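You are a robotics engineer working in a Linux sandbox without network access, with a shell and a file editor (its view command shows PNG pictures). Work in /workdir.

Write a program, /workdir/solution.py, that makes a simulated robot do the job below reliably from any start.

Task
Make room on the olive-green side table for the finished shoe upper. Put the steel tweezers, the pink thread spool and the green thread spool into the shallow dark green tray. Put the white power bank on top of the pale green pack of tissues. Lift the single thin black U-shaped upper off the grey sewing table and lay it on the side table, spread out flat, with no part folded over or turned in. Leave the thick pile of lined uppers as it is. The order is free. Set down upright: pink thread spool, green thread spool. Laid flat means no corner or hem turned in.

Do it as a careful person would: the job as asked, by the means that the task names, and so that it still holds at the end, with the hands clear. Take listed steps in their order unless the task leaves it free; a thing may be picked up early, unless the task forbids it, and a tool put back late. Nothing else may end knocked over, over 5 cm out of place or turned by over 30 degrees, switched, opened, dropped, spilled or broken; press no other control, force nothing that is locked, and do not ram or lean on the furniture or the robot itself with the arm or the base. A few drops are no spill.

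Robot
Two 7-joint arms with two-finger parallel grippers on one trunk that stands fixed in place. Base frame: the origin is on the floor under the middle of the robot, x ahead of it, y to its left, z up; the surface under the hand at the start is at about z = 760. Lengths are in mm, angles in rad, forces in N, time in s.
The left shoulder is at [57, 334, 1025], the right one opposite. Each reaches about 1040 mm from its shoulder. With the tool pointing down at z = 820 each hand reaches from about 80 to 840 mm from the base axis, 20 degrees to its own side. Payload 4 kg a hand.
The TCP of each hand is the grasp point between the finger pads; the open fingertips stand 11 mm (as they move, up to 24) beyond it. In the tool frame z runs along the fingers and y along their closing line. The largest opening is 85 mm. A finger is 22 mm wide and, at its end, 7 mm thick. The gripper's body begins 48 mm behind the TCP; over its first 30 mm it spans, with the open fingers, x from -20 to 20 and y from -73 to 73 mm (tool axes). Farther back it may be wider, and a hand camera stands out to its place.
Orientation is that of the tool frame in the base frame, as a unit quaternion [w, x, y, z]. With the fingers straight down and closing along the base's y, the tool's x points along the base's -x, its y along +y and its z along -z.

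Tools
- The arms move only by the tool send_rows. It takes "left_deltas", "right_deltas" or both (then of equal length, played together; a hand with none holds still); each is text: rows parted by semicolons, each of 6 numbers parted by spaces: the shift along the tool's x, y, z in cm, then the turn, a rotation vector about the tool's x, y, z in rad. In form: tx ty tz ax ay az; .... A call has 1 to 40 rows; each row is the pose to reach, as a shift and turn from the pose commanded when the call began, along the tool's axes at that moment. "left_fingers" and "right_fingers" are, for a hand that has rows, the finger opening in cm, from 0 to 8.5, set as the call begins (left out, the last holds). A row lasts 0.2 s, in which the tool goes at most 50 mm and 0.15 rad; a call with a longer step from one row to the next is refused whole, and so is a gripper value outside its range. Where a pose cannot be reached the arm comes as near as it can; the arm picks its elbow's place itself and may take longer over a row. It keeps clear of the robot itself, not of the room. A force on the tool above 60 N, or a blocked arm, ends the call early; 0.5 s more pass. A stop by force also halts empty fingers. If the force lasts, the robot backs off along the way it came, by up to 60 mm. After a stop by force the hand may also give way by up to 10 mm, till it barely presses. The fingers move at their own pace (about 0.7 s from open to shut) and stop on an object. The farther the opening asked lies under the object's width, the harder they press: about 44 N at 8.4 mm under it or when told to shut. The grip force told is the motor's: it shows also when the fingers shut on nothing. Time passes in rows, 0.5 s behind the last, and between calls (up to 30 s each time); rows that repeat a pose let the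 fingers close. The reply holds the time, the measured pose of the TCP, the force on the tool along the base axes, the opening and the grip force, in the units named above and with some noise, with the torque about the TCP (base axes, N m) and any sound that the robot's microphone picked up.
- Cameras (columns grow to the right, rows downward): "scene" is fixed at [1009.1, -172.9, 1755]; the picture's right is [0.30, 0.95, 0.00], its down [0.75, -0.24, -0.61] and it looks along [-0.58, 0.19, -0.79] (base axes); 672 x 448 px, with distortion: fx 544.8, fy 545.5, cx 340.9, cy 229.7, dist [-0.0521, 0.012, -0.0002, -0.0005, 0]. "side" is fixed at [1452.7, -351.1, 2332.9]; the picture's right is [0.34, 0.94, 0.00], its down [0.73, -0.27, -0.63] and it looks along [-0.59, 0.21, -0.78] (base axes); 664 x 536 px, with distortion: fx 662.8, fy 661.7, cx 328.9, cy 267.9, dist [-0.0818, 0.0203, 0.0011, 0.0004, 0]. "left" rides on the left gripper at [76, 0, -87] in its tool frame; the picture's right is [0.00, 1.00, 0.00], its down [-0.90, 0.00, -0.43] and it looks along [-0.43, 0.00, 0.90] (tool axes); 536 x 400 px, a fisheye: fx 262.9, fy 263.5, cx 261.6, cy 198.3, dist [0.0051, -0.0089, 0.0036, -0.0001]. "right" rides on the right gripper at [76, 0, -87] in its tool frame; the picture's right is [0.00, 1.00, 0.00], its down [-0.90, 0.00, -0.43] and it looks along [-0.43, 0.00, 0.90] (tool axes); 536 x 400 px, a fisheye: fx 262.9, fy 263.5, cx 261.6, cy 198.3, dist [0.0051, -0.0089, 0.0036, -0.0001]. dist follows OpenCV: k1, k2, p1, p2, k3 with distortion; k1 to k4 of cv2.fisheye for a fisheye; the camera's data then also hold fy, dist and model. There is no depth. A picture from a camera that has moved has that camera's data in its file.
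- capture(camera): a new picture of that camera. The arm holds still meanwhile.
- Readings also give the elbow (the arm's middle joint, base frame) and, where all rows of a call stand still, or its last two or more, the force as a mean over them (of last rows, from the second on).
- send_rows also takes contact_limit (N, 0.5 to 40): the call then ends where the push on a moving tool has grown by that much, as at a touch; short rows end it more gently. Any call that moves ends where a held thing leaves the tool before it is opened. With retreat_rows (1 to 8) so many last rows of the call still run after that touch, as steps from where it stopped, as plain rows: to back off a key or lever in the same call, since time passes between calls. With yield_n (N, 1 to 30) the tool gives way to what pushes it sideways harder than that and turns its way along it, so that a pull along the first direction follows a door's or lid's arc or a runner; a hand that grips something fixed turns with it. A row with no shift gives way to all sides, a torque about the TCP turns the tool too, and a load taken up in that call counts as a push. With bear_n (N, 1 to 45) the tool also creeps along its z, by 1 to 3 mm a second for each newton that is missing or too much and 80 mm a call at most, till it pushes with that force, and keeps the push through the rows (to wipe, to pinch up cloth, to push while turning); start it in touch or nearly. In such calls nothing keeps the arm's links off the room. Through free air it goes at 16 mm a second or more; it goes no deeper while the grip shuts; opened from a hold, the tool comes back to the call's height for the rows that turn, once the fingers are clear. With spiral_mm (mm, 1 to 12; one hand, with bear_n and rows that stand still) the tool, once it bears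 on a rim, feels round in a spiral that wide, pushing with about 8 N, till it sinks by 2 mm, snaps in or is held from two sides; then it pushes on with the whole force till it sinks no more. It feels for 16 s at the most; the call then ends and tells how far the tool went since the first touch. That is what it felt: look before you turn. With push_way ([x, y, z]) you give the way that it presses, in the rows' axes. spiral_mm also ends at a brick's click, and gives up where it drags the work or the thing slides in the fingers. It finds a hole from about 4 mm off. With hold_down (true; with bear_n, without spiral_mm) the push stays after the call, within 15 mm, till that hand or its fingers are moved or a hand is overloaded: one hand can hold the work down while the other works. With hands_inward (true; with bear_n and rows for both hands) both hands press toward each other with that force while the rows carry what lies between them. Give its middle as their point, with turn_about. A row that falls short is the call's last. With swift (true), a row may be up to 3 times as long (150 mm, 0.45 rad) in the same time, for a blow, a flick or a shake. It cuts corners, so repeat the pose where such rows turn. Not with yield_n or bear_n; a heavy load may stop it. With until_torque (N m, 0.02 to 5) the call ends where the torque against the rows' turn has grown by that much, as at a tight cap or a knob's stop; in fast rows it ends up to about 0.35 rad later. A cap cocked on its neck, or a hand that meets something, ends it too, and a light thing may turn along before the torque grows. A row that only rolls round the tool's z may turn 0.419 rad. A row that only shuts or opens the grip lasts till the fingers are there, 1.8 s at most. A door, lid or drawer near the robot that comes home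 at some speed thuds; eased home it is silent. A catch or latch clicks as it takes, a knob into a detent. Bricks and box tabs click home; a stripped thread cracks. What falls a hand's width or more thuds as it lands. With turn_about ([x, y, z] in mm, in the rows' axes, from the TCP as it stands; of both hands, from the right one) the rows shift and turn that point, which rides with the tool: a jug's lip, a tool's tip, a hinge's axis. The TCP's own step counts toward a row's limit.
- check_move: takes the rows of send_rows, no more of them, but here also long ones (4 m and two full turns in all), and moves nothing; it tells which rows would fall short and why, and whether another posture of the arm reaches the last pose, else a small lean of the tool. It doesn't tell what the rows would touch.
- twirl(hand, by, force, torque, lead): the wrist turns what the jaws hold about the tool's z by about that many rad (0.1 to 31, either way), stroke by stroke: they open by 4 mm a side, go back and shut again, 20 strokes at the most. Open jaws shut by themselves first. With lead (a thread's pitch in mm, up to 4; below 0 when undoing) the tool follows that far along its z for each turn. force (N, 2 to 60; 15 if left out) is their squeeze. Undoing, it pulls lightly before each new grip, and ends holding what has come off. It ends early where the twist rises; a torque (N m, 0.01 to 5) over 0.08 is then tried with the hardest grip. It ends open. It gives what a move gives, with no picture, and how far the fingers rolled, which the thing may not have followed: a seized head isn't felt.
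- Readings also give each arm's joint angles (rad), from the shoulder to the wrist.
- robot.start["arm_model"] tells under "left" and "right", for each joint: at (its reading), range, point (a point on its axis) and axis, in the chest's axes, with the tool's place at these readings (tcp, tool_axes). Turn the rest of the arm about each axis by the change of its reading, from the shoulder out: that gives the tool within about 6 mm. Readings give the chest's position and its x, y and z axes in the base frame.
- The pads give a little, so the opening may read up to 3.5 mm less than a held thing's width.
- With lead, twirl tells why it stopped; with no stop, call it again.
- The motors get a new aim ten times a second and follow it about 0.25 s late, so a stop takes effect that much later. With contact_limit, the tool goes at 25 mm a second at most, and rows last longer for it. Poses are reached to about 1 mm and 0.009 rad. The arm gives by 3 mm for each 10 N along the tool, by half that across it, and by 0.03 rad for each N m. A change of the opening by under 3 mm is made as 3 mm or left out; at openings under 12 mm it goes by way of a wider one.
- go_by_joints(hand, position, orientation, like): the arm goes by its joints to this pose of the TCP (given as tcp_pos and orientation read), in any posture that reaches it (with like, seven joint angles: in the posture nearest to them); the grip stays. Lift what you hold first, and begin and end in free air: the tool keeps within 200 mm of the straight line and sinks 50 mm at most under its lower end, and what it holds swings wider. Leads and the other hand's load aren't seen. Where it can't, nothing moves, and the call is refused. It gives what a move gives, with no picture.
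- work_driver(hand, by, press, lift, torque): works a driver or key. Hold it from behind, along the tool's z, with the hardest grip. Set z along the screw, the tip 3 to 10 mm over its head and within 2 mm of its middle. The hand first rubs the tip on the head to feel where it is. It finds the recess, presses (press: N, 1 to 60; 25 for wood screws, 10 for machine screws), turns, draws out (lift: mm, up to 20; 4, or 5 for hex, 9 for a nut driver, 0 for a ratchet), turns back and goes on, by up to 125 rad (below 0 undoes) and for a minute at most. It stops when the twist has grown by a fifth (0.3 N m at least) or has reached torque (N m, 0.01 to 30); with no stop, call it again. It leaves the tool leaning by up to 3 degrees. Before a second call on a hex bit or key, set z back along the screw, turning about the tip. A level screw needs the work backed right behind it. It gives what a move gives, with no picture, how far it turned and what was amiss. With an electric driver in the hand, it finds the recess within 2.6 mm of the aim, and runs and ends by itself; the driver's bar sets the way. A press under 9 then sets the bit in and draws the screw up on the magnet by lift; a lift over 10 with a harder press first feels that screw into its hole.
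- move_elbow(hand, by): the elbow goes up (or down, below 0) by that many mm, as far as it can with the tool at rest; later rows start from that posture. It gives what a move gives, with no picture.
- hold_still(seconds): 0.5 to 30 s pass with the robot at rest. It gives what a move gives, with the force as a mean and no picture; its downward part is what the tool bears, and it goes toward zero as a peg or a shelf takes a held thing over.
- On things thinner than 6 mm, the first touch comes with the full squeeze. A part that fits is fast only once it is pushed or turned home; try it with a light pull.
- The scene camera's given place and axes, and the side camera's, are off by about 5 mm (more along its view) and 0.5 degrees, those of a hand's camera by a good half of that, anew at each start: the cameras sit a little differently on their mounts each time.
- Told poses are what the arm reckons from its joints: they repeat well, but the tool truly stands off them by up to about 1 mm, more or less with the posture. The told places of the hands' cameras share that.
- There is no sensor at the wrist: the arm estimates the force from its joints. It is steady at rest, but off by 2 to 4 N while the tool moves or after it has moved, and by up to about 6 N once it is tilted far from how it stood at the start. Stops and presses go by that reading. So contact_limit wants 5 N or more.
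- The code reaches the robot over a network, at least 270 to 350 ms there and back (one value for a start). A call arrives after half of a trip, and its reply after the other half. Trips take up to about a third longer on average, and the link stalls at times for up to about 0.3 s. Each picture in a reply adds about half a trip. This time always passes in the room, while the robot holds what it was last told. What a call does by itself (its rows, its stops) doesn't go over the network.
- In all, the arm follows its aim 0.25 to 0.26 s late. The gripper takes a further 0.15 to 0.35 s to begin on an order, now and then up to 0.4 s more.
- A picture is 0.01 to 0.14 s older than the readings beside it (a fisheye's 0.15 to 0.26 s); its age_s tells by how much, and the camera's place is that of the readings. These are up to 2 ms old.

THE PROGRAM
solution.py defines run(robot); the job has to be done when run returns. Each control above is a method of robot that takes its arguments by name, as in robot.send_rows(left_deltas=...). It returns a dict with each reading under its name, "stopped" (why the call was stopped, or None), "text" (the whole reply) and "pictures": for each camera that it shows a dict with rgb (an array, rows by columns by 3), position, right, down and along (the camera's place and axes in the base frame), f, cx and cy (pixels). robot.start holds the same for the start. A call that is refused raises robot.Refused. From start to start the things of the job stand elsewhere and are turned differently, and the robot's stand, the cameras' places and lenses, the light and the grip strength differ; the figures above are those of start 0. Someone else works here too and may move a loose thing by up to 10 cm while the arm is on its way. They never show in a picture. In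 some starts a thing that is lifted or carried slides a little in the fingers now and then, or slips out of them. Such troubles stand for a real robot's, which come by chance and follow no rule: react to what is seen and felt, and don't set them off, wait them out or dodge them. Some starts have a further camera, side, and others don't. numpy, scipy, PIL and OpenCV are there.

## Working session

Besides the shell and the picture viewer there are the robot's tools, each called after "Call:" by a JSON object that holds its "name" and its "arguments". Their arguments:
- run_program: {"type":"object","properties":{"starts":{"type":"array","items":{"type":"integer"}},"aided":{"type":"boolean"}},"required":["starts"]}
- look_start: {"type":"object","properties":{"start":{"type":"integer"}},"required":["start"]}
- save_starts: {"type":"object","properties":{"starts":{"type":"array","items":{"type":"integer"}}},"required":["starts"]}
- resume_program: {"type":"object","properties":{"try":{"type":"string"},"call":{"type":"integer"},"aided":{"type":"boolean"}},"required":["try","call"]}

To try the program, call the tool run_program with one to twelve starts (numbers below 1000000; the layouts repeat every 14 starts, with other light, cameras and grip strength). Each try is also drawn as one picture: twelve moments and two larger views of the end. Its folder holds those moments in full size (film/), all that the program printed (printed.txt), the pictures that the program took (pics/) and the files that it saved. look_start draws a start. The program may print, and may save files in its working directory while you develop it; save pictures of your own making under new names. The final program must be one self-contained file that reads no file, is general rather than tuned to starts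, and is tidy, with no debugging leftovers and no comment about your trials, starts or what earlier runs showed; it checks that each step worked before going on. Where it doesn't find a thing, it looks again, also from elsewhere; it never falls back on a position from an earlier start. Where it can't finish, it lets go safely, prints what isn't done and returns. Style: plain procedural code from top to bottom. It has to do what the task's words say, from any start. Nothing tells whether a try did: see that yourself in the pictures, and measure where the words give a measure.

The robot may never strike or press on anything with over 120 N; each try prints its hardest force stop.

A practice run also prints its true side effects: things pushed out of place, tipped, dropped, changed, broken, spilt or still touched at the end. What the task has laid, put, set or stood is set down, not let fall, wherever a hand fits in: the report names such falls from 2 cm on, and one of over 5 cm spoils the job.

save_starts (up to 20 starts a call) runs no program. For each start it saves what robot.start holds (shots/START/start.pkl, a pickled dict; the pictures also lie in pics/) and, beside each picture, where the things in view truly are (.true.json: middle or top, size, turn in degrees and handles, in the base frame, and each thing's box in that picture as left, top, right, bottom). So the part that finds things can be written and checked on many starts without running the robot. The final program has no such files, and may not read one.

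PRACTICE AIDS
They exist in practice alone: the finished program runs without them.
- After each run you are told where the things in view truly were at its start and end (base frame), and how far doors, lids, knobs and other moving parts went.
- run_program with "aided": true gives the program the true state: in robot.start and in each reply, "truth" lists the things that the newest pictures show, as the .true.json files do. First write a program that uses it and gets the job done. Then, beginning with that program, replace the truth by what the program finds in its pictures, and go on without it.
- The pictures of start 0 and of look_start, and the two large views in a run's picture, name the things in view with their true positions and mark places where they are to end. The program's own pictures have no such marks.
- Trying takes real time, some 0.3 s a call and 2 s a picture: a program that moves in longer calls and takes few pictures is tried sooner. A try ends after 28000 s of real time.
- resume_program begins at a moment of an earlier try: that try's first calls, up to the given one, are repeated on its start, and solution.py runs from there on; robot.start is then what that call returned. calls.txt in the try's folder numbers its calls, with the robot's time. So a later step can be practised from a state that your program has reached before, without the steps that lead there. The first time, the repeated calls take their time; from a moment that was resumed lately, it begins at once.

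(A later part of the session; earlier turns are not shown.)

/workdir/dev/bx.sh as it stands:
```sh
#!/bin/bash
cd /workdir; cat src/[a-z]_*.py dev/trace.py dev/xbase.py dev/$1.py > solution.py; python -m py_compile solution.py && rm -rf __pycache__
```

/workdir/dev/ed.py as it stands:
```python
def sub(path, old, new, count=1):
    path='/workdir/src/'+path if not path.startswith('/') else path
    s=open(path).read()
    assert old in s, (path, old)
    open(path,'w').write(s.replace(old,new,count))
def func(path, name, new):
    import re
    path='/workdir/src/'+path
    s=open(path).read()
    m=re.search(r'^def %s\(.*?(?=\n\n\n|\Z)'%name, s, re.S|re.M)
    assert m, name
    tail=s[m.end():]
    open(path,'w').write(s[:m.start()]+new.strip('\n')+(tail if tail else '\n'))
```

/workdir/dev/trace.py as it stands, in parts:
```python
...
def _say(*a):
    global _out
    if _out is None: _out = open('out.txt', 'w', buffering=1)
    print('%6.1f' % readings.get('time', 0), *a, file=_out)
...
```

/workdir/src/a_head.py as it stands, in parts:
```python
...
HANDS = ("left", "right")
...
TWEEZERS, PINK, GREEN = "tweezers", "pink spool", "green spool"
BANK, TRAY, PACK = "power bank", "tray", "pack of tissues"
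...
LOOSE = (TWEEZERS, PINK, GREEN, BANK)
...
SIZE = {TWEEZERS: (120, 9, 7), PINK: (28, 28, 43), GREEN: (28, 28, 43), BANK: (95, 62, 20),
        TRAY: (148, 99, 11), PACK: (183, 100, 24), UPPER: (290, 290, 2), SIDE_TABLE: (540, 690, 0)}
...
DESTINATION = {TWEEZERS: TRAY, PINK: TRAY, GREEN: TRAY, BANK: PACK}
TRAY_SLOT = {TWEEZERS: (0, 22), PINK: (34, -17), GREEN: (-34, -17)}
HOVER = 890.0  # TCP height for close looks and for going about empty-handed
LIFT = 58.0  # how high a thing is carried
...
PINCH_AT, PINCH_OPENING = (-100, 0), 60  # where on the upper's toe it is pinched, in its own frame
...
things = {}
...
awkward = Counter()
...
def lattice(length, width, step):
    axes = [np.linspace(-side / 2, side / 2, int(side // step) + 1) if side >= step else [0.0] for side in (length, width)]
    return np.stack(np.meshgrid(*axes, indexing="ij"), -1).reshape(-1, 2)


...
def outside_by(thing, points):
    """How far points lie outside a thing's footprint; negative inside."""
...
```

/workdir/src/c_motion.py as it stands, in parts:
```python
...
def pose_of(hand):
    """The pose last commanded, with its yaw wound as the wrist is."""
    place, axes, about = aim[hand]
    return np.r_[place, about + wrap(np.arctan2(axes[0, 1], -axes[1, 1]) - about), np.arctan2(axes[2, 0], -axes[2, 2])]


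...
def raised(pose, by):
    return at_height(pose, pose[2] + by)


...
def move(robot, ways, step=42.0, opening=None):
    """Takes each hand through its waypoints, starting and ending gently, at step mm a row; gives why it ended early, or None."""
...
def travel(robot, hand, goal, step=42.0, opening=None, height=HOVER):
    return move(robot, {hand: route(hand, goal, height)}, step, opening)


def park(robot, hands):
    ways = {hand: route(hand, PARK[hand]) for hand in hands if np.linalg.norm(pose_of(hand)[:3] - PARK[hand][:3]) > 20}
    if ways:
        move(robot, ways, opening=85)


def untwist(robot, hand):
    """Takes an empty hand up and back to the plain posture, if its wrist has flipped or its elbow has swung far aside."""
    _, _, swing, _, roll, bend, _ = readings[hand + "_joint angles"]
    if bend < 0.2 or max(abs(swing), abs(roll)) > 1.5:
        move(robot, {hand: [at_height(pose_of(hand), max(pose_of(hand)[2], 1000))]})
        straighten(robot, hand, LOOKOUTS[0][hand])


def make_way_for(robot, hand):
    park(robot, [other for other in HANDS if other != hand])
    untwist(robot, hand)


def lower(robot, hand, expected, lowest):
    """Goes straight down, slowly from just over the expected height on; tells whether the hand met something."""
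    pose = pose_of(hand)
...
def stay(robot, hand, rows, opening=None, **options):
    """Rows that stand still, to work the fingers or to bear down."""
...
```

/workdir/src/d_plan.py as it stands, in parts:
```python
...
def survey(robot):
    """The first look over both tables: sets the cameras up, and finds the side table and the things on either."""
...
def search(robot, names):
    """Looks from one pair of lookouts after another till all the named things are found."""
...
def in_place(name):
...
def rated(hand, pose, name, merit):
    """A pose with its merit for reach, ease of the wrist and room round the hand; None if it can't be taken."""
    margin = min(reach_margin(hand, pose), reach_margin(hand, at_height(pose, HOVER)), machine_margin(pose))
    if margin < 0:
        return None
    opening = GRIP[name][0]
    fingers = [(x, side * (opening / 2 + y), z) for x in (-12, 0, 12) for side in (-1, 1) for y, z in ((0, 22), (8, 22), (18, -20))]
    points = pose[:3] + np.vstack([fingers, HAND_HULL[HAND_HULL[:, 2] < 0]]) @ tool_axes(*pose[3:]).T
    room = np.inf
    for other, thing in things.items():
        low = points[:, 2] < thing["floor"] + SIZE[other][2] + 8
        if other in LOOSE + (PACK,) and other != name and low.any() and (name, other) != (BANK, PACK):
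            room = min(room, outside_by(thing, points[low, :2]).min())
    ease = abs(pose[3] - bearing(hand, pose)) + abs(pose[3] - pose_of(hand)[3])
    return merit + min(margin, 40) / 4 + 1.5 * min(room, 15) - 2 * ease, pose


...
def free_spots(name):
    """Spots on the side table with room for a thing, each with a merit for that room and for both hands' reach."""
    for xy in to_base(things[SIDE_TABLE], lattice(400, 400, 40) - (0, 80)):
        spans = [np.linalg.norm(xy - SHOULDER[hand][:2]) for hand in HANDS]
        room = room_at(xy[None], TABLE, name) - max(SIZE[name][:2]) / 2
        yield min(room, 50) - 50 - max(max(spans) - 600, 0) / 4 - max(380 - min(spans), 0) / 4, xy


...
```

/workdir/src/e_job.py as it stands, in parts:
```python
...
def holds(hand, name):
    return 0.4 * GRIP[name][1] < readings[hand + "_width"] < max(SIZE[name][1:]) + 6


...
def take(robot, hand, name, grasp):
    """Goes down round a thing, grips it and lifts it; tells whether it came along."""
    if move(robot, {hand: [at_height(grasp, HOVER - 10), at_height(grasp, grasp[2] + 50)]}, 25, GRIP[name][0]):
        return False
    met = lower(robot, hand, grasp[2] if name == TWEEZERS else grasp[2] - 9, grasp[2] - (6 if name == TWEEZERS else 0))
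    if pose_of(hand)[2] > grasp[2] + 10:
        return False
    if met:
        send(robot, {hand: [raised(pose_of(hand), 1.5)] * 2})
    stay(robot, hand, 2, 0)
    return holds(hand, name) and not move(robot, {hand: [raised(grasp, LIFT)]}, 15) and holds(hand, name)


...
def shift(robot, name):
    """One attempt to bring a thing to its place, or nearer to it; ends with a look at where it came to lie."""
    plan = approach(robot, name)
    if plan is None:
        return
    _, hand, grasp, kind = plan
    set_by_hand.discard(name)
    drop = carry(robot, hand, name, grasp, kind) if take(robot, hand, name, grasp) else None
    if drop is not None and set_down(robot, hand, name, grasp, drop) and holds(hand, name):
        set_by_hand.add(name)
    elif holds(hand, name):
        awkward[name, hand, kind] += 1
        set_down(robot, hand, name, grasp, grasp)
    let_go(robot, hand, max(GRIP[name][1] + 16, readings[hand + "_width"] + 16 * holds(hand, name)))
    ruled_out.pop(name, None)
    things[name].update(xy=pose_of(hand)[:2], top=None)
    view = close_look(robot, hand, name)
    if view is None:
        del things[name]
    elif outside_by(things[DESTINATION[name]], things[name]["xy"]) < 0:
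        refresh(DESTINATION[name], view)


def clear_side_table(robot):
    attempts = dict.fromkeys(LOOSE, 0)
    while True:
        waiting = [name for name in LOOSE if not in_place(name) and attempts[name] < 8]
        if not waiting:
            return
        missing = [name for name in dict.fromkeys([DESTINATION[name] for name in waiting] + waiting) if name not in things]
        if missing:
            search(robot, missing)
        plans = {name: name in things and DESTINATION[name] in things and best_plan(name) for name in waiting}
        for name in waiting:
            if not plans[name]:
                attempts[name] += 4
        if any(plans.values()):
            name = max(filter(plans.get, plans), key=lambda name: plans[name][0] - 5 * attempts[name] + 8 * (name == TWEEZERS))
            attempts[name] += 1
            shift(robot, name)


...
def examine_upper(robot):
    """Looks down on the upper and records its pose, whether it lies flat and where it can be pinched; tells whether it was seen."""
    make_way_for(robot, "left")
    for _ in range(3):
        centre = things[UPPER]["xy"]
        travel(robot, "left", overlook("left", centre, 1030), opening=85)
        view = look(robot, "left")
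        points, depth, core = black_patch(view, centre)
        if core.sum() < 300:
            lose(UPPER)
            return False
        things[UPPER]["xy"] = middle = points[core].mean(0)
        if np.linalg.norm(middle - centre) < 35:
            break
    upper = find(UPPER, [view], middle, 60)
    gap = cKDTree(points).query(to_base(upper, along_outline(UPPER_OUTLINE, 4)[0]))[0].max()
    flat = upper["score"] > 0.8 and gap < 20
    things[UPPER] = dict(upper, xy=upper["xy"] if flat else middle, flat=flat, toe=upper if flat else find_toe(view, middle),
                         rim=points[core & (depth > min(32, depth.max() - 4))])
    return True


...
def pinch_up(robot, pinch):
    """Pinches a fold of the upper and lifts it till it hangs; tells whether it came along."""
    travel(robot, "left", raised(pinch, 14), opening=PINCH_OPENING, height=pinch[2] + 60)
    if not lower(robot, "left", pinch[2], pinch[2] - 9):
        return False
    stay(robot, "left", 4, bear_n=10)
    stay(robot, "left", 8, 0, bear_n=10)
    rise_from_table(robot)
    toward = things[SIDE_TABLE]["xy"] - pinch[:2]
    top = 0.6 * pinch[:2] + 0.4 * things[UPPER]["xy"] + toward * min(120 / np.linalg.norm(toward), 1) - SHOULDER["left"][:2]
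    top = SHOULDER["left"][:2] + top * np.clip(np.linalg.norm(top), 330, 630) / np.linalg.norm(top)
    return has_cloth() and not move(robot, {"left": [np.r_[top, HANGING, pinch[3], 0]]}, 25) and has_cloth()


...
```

View /workdir/dev/m.png

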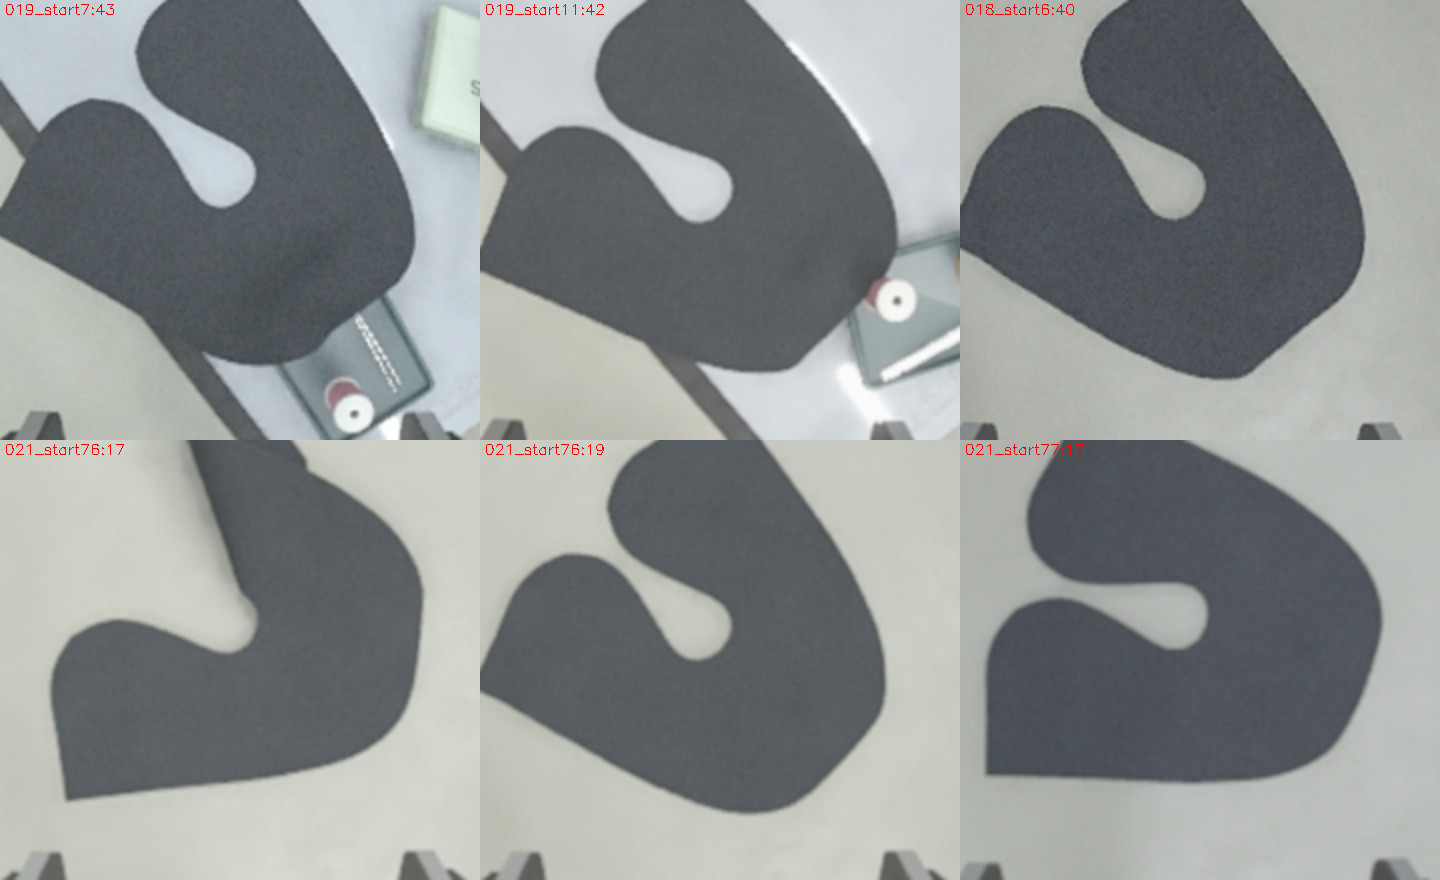

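```bash
cd /workdir/dev; python - <<'E'
from ed import *
func('c_motion.py','make_way_for','''
def make_way_for(robot, hand):
    """Readies an arm for work, with the other one parked."""
    for each in HANDS:
        untwist(robot, each)
    park(robot, [other for other in HANDS if other != hand])
''')
sub('d_plan.py','lattice(400, 400, 40) - (0, 80)','lattice(320, 400, 40) - (0, 80)')
sub('d_plan.py','+ 1.5 * min(room, 15) - 2 * ease','+ 1.5 * min(room, 15) + 6 * min(room - 4, 0) - 2 * ease')
sub('a_head.py','TRAY_SLOT =','HEAD_START = {BANK: 28, TWEEZERS: 18, PINK: 0, GREEN: 0}  # the spools go last, so that nothing is carried over them in the tray\nTRAY_SLOT =')
sub('e_job.py','+ 8 * (name == TWEEZERS))','+ HEAD_START[name])')
sub('e_job.py','depth.max() - 4','depth[core].max() - 4')
sub('e_job.py','''    travel(robot, "left", raised(pinch, 14), opening=PINCH_OPENING, height=pinch[2] + 60)
    if not lower(robot, "left", pinch[2], pinch[2] - 9):
''','''    if travel(robot, "left", raised(pinch, 14), opening=PINCH_OPENING, height=pinch[2] + 60):
        return False
    if not lower(robot, "left", pinch[2], pinch[2] - 9):
''')
sub('e_job.py','''    elif holds(hand, name):
        awkward[name, hand, kind] += 1
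        set_down(robot, hand, name, grasp, grasp)
''','''    else:
        stay(robot, hand, 2)
        if holds(hand, name):
            awkward[name, hand, kind] += 1
            set_down(robot, hand, name, grasp, grasp)
''')
sub('e_job.py','if pose_of(hand)[2] > grasp[2] + 10:','if pose_of(hand)[2] > grasp[2] + (SIZE[PACK][2] if name == BANK else 10):')
sub('e_job.py','not move(robot, {hand: [raised(grasp, LIFT)]}, 15)','not move(robot, {hand: [raised(pose_of(hand), LIFT)]}, 15)')
E
cat > x10.py <<'E'

# own faults: the bank let fall over the pack's edge (twice, different ways) and over the tray; then stop
_n = [0]
_set_down = set_down
def set_down(robot, hand, name, grasp, drop):
    if name == BANK and outside_by(things[PACK], drop[:2]) < 0 and _n[0] < 3:
        _n[0] += 1; P = things[PACK]; p = pose_of(hand)
        toward = things[TRAY]['xy'] + (60, 0) - P['xy']; toward /= np.linalg.norm(toward)
        xy = next(P['xy'] + toward * d for d in range(300) if outside_by(P, P['xy'] + toward * d) > (12, 25, 0)[_n[0] - 1]) if _n[0] < 3 else things[TRAY]['xy'] + (0, 20)
        yaw = p[3] + (0, 0.7, 0.3)[_n[0] - 1]
        _say('FAULT bank', _n[0]); move(robot, {hand: [np.r_[xy, p[2], yaw, p[4]]]}); stay(robot, hand, 3, 80)
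        return False
    return _set_down(robot, hand, name, grasp, drop)
def work(robot):
    global LOOSE
    survey(robot)
    for _ in range(9):
        if BANK not in things: search(robot, [BANK])
        if BANK in things and not in_place(BANK): shift(robot, BANK)
E
./bx.sh x10
```

```text
(no output)
```

Call:
{"name": "run_program", "arguments": {"starts": [84,87,91,95], "aided": true}}

```text
start 84: the program ran to its end; ended at 256 s after 110 calls; force stops 0; side effects: none; picture: runs/022_start84/film.png
truly, at the start (base frame, mm): tweezers middle [340.0, 95.0, 764.0], turned -85.0 degrees; bobbin tray middle [310.0, -280.0, 765.0], turned -90.0 degrees; thread spool middle [370.0, 250.0, 781.0], turned -90.0 degrees; thread spool middle [470.0, 150.0, 781.0], turned -90.0 degrees; power bank middle [274.0, 141.0, 770.0], turned -87.0 degrees; pack of tissues middle [370.0, -450.0, 772.0], turned -90.0 degrees; shoe upper middle [574.0, -116.0, 762.0], its own corners [[463.0, -53.0, 762.0], [459.0, -208.0, 762.0], [727.0, -216.0, 762.0], [631.0, 57.0, 762.0]], 100% lying open; side table top [470.0, 400.0, 760.0], turned -90.0 degrees; lined upper middle [674.0, -472.0, 762.0], its own corners [[555.0, -398.0, 762.0], [546.0, -541.0, 762.0], [790.0, -613.0, 762.0], [780.0, -323.0, 761.0]], 100% lying open; foot pressure screw middle [448.0, -587.0, 1019.0], turned to 135.0 degrees (shut 0.0, open 270.0); lined upper middle [676.0, -486.0, 771.0], its own corners [[550.0, -413.0, 771.0], [555.0, -557.0, 771.0], [778.0, -637.0, 770.0], [796.0, -348.0, 771.0]], 100% lying open
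truly, at the end (base frame, mm): tweezers middle [340.0, 95.0, 764.0], turned -85.0 degrees; bobbin tray middle [310.0, -279.0, 765.0], turned -90.0 degrees; thread spool middle [370.0, 250.0, 781.0], turned -90.0 degrees; thread spool middle [470.0, 150.0, 781.0], turned -90.0 degrees; power bank middle [371.0, -449.0, 794.0], turned -89.0 degrees; pack of tissues middle [370.0, -447.0, 772.0], turned -91.0 degrees; shoe upper middle [574.0, -116.0, 762.0], its own corners [[463.0, -53.0, 762.0], [459.0, -208.0, 762.0], [727.0, -216.0, 762.0], [631.0, 57.0, 762.0]], 100% lying open; side table top [470.0, 400.0, 760.0], turned -90.0 degrees; foot pressure screw middle [448.0, -587.0, 1019.0], turned to 135.0 degrees (shut 0.0, open 270.0); pre-tension nut middle [363.0, -625.0, 980.0], turned to 135.0 degrees (shut 0.0, open 270.0); foot lifter middle [489.0, -570.0, 862.0], turned to -0.0 degrees (shut 0.0, open 80.0); winder spindle middle [450.0, -775.0, 996.0], turned to 0.0 degrees (shut 0.0, open 360.0); winder latch middle [433.0, -812.0, 1003.0], turned to 0.0 degrees (shut 0.0, open 48.0); presser foot middle [439.0, -588.0, 784.0], slid to -0.0 (shut 0.0, open 13.0); slide plate middle [430.0, -548.0, 760.0], slid to -0.0 (shut 0.0, open 45.0); seam key middle [456.0, -875.0, 1025.0], slid to -0.0 (shut 0.0, open 3.0)
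truly, parts that move: foot pressure screw turns from 0 (shut) to 270 (open) degrees: 135 at the start, 135 to 135 on the way, 135 at the end; foot lifter turns from 0 (shut) to 80 (open) degrees: -0 at the start, -0 to -0 on the way, -0 at the end; pre-tension nut turns from 0 (shut) to 270 (open) degrees: 135 at the start, 135 to 135 on the way, 135 at the end; slide plate slides from 0 (shut) to 45 (open) mm: -0 at the start, -0 to -0 on the way, -0 at the end; presser foot slides from 0 (shut) to 13 (open) mm: -0 at the start, -0 to -0 on the way, -0 at the end; needle bar slides from 0 (shut) to 31 (open) mm: 0 at the start, 0 to 0 on the way, 0 at the end; tension nut turns from 0 (shut) to 270 (open) degrees: 135 at the start, 135 to 135 on the way, 135 at the end; winder spindle turns from 0 (shut) to 360 (open) degrees: 0 at the start, 0 to 0 on the way, 0 at the end
Not done: tweezers, pink spool, green spool, shoe upper

start 87: the program ran to its end; ended at 279 s after 134 calls; force stops 1, the hardest at 60 N; side effects: power bank tipped; power bank doesn't lie flat; power bank was let fall 5 cm into its place; picture: runs/022_start87/film.png
truly, at the start (base frame, mm): tweezers middle [279.0, 143.0, 764.0], turned -129.0 degrees; bobbin tray middle [304.0, -99.0, 765.0], turned -178.0 degrees; thread spool middle [419.0, 542.0, 781.0], turned 60.0 degrees; thread spool middle [358.0, 522.0, 781.0], turned -108.0 degrees; power bank middle [494.0, 371.0, 770.0], turned 74.0 degrees; pack of tissues middle [331.0, -322.0, 772.0], turned 90.0 degrees; shoe upper middle [574.0, -66.0, 762.0], its own corners [[463.0, -3.0, 762.0], [459.0, -158.0, 762.0], [727.0, -166.0, 762.0], [631.0, 107.0, 762.0]], 100% lying open; side table top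 [470.0, 450.0, 760.0], turned -90.0 degrees
truly, at the end (base frame, mm): tweezers middle [279.0, 143.0, 764.0], turned -129.0 degrees; bobbin tray middle [296.0, -56.0, 765.0], turned -168.0 degrees; thread spool middle [419.0, 542.0, 781.0], turned 60.0 degrees; thread spool middle [358.0, 522.0, 781.0], turned -108.0 degrees; power bank middle [322.0, -75.0, 778.0], turned -73.0 degrees; pack of tissues middle [331.0, -283.0, 772.0], turned 89.0 degrees; shoe upper middle [574.0, -66.0, 762.0], its own corners [[463.0, -3.0, 762.0], [459.0, -158.0, 762.0], [727.0, -166.0, 762.0], [631.0, 107.0, 762.0]], 100% lying open; side table top [470.0, 450.0, 760.0], turned -90.0 degrees; foot pressure screw middle [448.0, -537.0, 1019.0], turned to 135.0 degrees (shut 0.0, open 270.0); pre-tension nut middle [363.0, -575.0, 980.0], turned to 135.0 degrees (shut 0.0, open 270.0); winder spindle middle [450.0, -725.0, 996.0], turned to 0.0 degrees (shut 0.0, open 360.0); winder latch middle [433.0, -762.0, 1003.0], turned to 0.0 degrees (shut 0.0, open 48.0); foot lifter middle [489.0, -520.0, 862.0], turned to -0.0 degrees (shut 0.0, open 80.0); needle bar middle [428.0, -538.0, 839.0], slid to 0.0 (shut 0.0, open 31.0); seam key middle [456.0, -825.0, 1025.0], slid to -0.0 (shut 0.0, open 3.0); presser foot middle [439.0, -538.0, 784.0], slid to -0.0 (shut 0.0, open 13.0)
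truly, parts that move: pre-tension nut turns from 0 (shut) to 270 (open) degrees: 135 at the start, 135 to 135 on the way, 135 at the end; foot lifter turns from 0 (shut) to 80 (open) degrees: -0 at the start, -0 to -0 on the way, -0 at the end; tension nut turns from 0 (shut) to 270 (open) degrees: 135 at the start, 135 to 135 on the way, 135 at the end; slide plate slides from 0 (shut) to 45 (open) mm: -0 at the start, -0 to -0 on the way, -0 at the end; presser foot slides from 0 (shut) to 13 (open) mm: -0 at the start, -0 to -0 on the way, -0 at the end; foot pressure screw turns from 0 (shut) to 270 (open) degrees: 135 at the start, 135 to 135 on the way, 135 at the end; winder spindle turns from 0 (shut) to 360 (open) degrees: 0 at the start, 0 to 0 on the way, 0 at the end; needle bar slides from 0 (shut) to 31 (open) mm: 0 at the start, 0 to 0 on the way, 0 at the end
Not done: tweezers, pink spool, green spool, power bank, shoe upper

start 91: the program ran to its end; ended at 238 s after 113 calls; force stops 0; side effects: power bank was let fall 4 cm into its place; picture: runs/022_start91/film.png
truly, at the start (base frame, mm): tweezers middle [508.0, 417.0, 764.0], turned -113.0 degrees; bobbin tray middle [448.0, -55.0, 765.0], turned -2.0 degrees; thread spool middle [668.0, 255.0, 781.0], turned -43.0 degrees; thread spool middle [651.0, 407.0, 781.0], turned 171.0 degrees; power bank middle [412.0, 219.0, 770.0], turned -106.0 degrees; pack of tissues middle [516.0, -291.0, 772.0], turned -47.0 degrees; shoe upper middle [674.0, -66.0, 762.0], its own corners [[563.0, -3.0, 762.0], [559.0, -158.0, 762.0], [827.0, -166.0, 762.0], [731.0, 107.0, 762.0]], 100% lying open; side table top [570.0, 450.0, 760.0], turned -90.0 degrees
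truly, at the end (base frame, mm): tweezers middle [508.0, 417.0, 764.0], turned -113.0 degrees; bobbin tray middle [447.0, -53.0, 765.0], turned -1.0 degrees; thread spool middle [668.0, 255.0, 781.0], turned -43.0 degrees; thread spool middle [651.0, 407.0, 781.0], turned 171.0 degrees; power bank middle [480.0, -155.0, 770.0], turned -58.0 degrees; pack of tissues middle [499.0, -254.0, 772.0], turned -60.0 degrees; shoe upper middle [674.0, -66.0, 762.0], its own corners [[563.0, -3.0, 762.0], [559.0, -158.0, 762.0], [827.0, -166.0, 762.0], [731.0, 107.0, 762.0]], 100% lying open; side table top [570.0, 450.0, 760.0], turned -90.0 degrees; pre-tension nut middle [463.0, -575.0, 980.0], turned to 135.0 degrees (shut 0.0, open 270.0); foot pressure screw middle [548.0, -537.0, 1019.0], turned to 135.0 degrees (shut 0.0, open 270.0); tension nut middle [471.0, -574.0, 877.0], turned to 135.0 degrees (shut 0.0, open 270.0); winder spindle middle [550.0, -725.0, 996.0], turned to 0.0 degrees (shut 0.0, open 360.0); winder latch middle [533.0, -762.0, 1003.0], turned to 0.0 degrees (shut 0.0, open 48.0); foot lifter middle [589.0, -520.0, 862.0], turned to -0.0 degrees (shut 0.0, open 80.0); stitch length dial middle [459.0, -762.0, 892.0], turned to 90.0 degrees (shut 0.0, open 180.0); seam key middle [556.0, -825.0, 1025.0], slid to -0.0 (shut 0.0, open 3.0)
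truly, parts that move: foot pressure screw turns from 0 (shut) to 270 (open) degrees: 135 at the start, 135 to 135 on the way, 135 at the end; pre-tension nut turns from 0 (shut) to 270 (open) degrees: 135 at the start, 135 to 135 on the way, 135 at the end; foot lifter turns from 0 (shut) to 80 (open) degrees: -0 at the start, -0 to -0 on the way, -0 at the end; tension nut turns from 0 (shut) to 270 (open) degrees: 135 at the start, 135 to 135 on the way, 135 at the end; needle bar slides from 0 (shut) to 31 (open) mm: 0 at the start, 0 to 0 on the way, 0 at the end; slide plate slides from 0 (shut) to 45 (open) mm: -0 at the start, -0 to -0 on the way, -0 at the end; presser foot slides from 0 (shut) to 13 (open) mm: -0 at the start, -0 to -0 on the way, -0 at the end; take-up lever turns from 0 (shut) to 45 (open) degrees: 0 at the start, 0 to 0 on the way, 0 at the end
Not done: tweezers, pink spool, green spool, power bank, shoe upper

start 95: the program ran to its end; ended at 288 s after 129 calls; force stops 0; side effects: none; picture: runs/022_start95/film.png
truly, at the start (base frame, mm): tweezers middle [491.0, 132.0, 764.0], turned -135.0 degrees; bobbin tray middle [408.0, -196.0, 765.0], turned -112.0 degrees; thread spool middle [384.0, 404.0, 781.0], turned 22.0 degrees; thread spool middle [453.0, 310.0, 781.0], turned 61.0 degrees; power bank middle [350.0, 196.0, 770.0], turned -102.0 degrees; pack of tissues middle [398.0, -397.0, 772.0], turned 118.0 degrees; shoe upper middle [674.0, -117.0, 762.0], its own corners [[563.0, -53.0, 762.0], [559.0, -208.0, 762.0], [827.0, -216.0, 762.0], [731.0, 57.0, 762.0]], 100% lying open; side table top [570.0, 400.0, 760.0], turned -90.0 degrees
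truly, at the end (base frame, mm): tweezers middle [491.0, 132.0, 764.0], turned -135.0 degrees; bobbin tray middle [410.0, -198.0, 765.0], turned -114.0 degrees; thread spool middle [384.0, 404.0, 781.0], turned 22.0 degrees; thread spool middle [453.0, 310.0, 781.0], turned 61.0 degrees; power bank middle [392.0, -393.0, 794.0], turned -61.0 degrees; pack of tissues middle [394.0, -393.0, 772.0], turned 118.0 degrees; shoe upper middle [674.0, -117.0, 762.0], its own corners [[563.0, -53.0, 762.0], [559.0, -208.0, 762.0], [827.0, -216.0, 762.0], [731.0, 57.0, 762.0]], 100% lying open; side table top [570.0, 400.0, 760.0], turned -90.0 degrees; pre-tension nut middle [463.0, -625.0, 980.0], turned to 135.0 degrees (shut 0.0, open 270.0); foot pressure screw middle [548.0, -587.0, 1019.0], turned to 135.0 degrees (shut 0.0, open 270.0); winder spindle middle [550.0, -775.0, 996.0], turned to 0.0 degrees (shut 0.0, open 360.0); foot lifter middle [589.0, -570.0, 862.0], turned to -0.0 degrees (shut 0.0, open 80.0); winder latch middle [533.0, -812.0, 1003.0], turned to 0.0 degrees (shut 0.0, open 48.0); presser foot middle [539.0, -588.0, 784.0], slid to -0.0 (shut 0.0, open 13.0); stitch length dial middle [459.0, -812.0, 892.0], turned to 90.0 degrees (shut 0.0, open 180.0); slide plate middle [530.0, -548.0, 760.0], slid to -0.0 (shut 0.0, open 45.0)
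truly, parts that move: foot pressure screw turns from 0 (shut) to 270 (open) degrees: 135 at the start, 135 to 135 on the way, 135 at the end; pre-tension nut turns from 0 (shut) to 270 (open) degrees: 135 at the start, 135 to 135 on the way, 135 at the end; foot lifter turns from 0 (shut) to 80 (open) degrees: -0 at the start, -0 to -0 on the way, -0 at the end; needle bar slides from 0 (shut) to 31 (open) mm: 0 at the start, 0 to 0 on the way, 0 at the end; tension nut turns from 0 (shut) to 270 (open) degrees: 135 at the start, 135 to 135 on the way, 135 at the end; take-up lever turns from 0 (shut) to 45 (open) degrees: 0 at the start, 0 to 0 on the way, 0 at the end; slide plate slides from 0 (shut) to 45 (open) mm: -0 at the start, -0 to -0 on the way, -0 at the end; presser foot slides from 0 (shut) to 13 (open) mm: -0 at the start, -0 to -0 on the way, -0 at the end
Not done: tweezers, pink spool, green spool, shoe upper
```

```bash
cd /workdir; for s in 87 91 84; do echo == $s; awk '/FAULT/{f=1} f' runs/022_start$s/out.txt | grep -E "FAULT|power|!!" | grep -v "carry\|^.*end cpu" | cut -c1-140 | sed 's/  */ /g; s/ F .*//; s/power bank//; s/_drop//; s/spot <power//' | head -24; done
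```

```text
== 87
 92.2 FAULT bank 1
 103.3  332,-249 yaw 0 s0.74 v1.00> err -2 -1 tilt 27
 106.0  331,-248 yaw 0 s0.76 v1.00> err -3 -0 tilt 27
 106.0 approach  -> (62.6 right [331 -248 782 0.00 0.00] final)
 117.0 !! send right err 26 [331 -249 853 -0.00 0.00] w 3.8 stopped in row 4 (right hand): the held thing left the tool; the commanded pose 
 117.0 take right  [331 -248 782 0.00 0.00] -> False | z 827.6 w 3.8
 124.1  330,-235 yaw 0 s0.85 v1.00> err -2 -3 tilt 24
 126.7  328,-235 yaw 0 s0.83 v1.00> err -4 -3 tilt 24
 126.7 approach  -> (62.6 right [328 -235 782 0.00 0.00] final)
 137.2 !! send right err 22 [328 -235 854 0.00 -0.00] w 11.2 stopped in row 4 (right hand): the held thing left the tool; the commanded pose
 137.2 take right  [328 -235 782 0.00 0.00] -> False | z 832.4 w 11.2
 143.9  330,-226 yaw 0 s0.85 v1.00> err -2 -3 tilt 24
 146.7  327,-226 yaw 0 s0.83 v1.00> err -4 -3 tilt 24
 146.7 approach  -> (62.6 right [327 -226 782 0.00 0.00] final)
 157.6 !! send right err 18 [327 -226 853 -0.00 0.00] w 0.0 stopped in row 4 (right hand): the held thing left the tool; the commanded pose 
 157.6 take right  [327 -226 782 0.00 0.00] -> False | z 835.2 w 0.0
 164.7  329,-217 yaw 0 s0.85 v1.00> err -1 -2 tilt 24
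 167.5  325,-218 yaw 0 s0.84 v1.00> err -5 -3 tilt 24
 167.5 approach  -> (62.5 right [325 -218 782 -0.00 0.00] final)
 179.2 take right  [325 -218 782 -0.00 0.00] -> False | z 874.6 w 21.7
 186.1  335,-147 yaw 6 s0.94 v0.97> 
 188.8  336,-145 yaw 7 s0.86 v1.00> 
 188.8 approach  -> (55.5 right [336 -145 791 0.13 0.00] halfway)
 198.9 take right  [336 -145 791 0.13 0.00] -> True | z 849.1 w 61.9
== 91
 60.7 FAULT bank 1
 71.2  489,-188 yaw 37 s0.92 v0.99> err +2 +2
 73.8  489,-188 yaw 39 s0.93 v1.00> err +2 +2
 73.8 approach  -> (62.4 right [489 -188 782 0.67 0.00] final)
 83.2 take right  [489 -188 782 0.67 0.00] -> False | z 803.4 w 0.0
 90.9  506,-206 yaw 40 s0.97 v1.00> err +2 +1
 93.8  507,-207 yaw 37 s0.97 v1.00> err +3 +0
 93.8 approach  -> (62.4 right [507 -207 782 0.65 0.00] final)
 103.2 take right  [507 -207 782 0.65 0.00] -> False | z 804.7 w 0.0
 112.3  486,-177 yaw 37 s0.91 v0.99> err +2 +1
 115.0  486,-176 yaw 37 s0.95 v1.00> err +2 +2
 115.0 approach  -> (62.5 right [486 -176 782 0.65 0.00] final)
 124.4 take right  [486 -176 782 0.65 0.00] -> False | z 803.5 w 0.0
 132.4  495,-187 yaw 35 s0.97 v1.00> err +2 +2
 135.1  495,-187 yaw 35 s0.96 v1.00> err +2 +2
 135.1 approach  -> (62.5 right [495 -187 782 0.61 0.00] final)
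 144.2 take right  [495 -187 782 0.61 0.00] -> False | z 803.6 w 0.0
 152.3  493,-184 yaw 33 s0.95 v1.00> err +1 +2
 155.2  494,-184 yaw 35 s0.95 v1.00> err +2 +2
 155.2 approach  -> (62.4 right [494 -184 782 0.61 0.00] final)
 164.8 take right  [494 -184 782 0.61 0.00] -> False | z 803.4 w 0.0
 172.8  497,-190 yaw 35 s0.95 v1.00> err +2 +1
 175.4  497,-190 yaw 35 s0.95 v1.00> err +2 +1
 175.4 approach  -> (62.5 right [497 -190 782 0.61 0.00] final)
== 84
 64.5 FAULT bank 1
 75.1  370,-374 yaw 176 s0.88 v1.00> err -7 +1 tilt 14
 77.7  370,-374 yaw 176 s0.88 v1.00> err -7 +1 tilt 14
 77.7 approach  -> (34.0 right [370 -374 791 -0.07 0.00] halfway)
 89.0 take right  [370 -374 791 -0.07 0.00] -> True | z 854.8 w 65.6
 105.2  451,78 yaw 18 s0.80 v1.00> err +1 +1
 107.9  452,79 yaw 19 s0.83 v1.00> err +2 +2
 107.9 approach  -> (58.5 right [452 79 782 0.34 0.00] final)
 119.3 take right  [452 79 782 0.34 0.00] -> True | z 840.0 w 62.1
 124.2 FAULT bank 2
 135.5  383,-340 yaw 7 s0.96 v1.00> err -3 -0 tilt 8
 138.8  382,-339 yaw 7 s0.97 v1.00> err -4 +1 tilt 8
 138.8 approach  -> (35.8 right [382 -339 791 0.13 0.00] halfway)
 148.9 take right  [382 -339 791 0.13 0.00] -> True | z 849.7 w 62.1
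 164.4  452,74 yaw 17 s0.79 v1.00> err +1 +1
 166.9  452,75 yaw 18 s0.82 v1.00> err +1 +2
 166.9 approach  -> (58.4 right [452 75 782 0.32 0.00] final)
 177.8 take right  [452 75 782 0.32 0.00] -> True | z 841.2 w 62.1
 182.6 FAULT bank 3
 193.8  310,-256 yaw 25 s0.99 v1.00> err -3 -0
 196.3  310,-255 yaw 25 s0.98 v1.00> err -3 +1
 196.3 approach  -> (30.9 right [310 -255 791 0.44 0.00] halfway)
 206.1 take right  [310 -255 791 0.44 0.00] -> True | z 849.9 w 62.4
 221.6  449,74 yaw 14 s0.80 v1.00> err +2 +2
```

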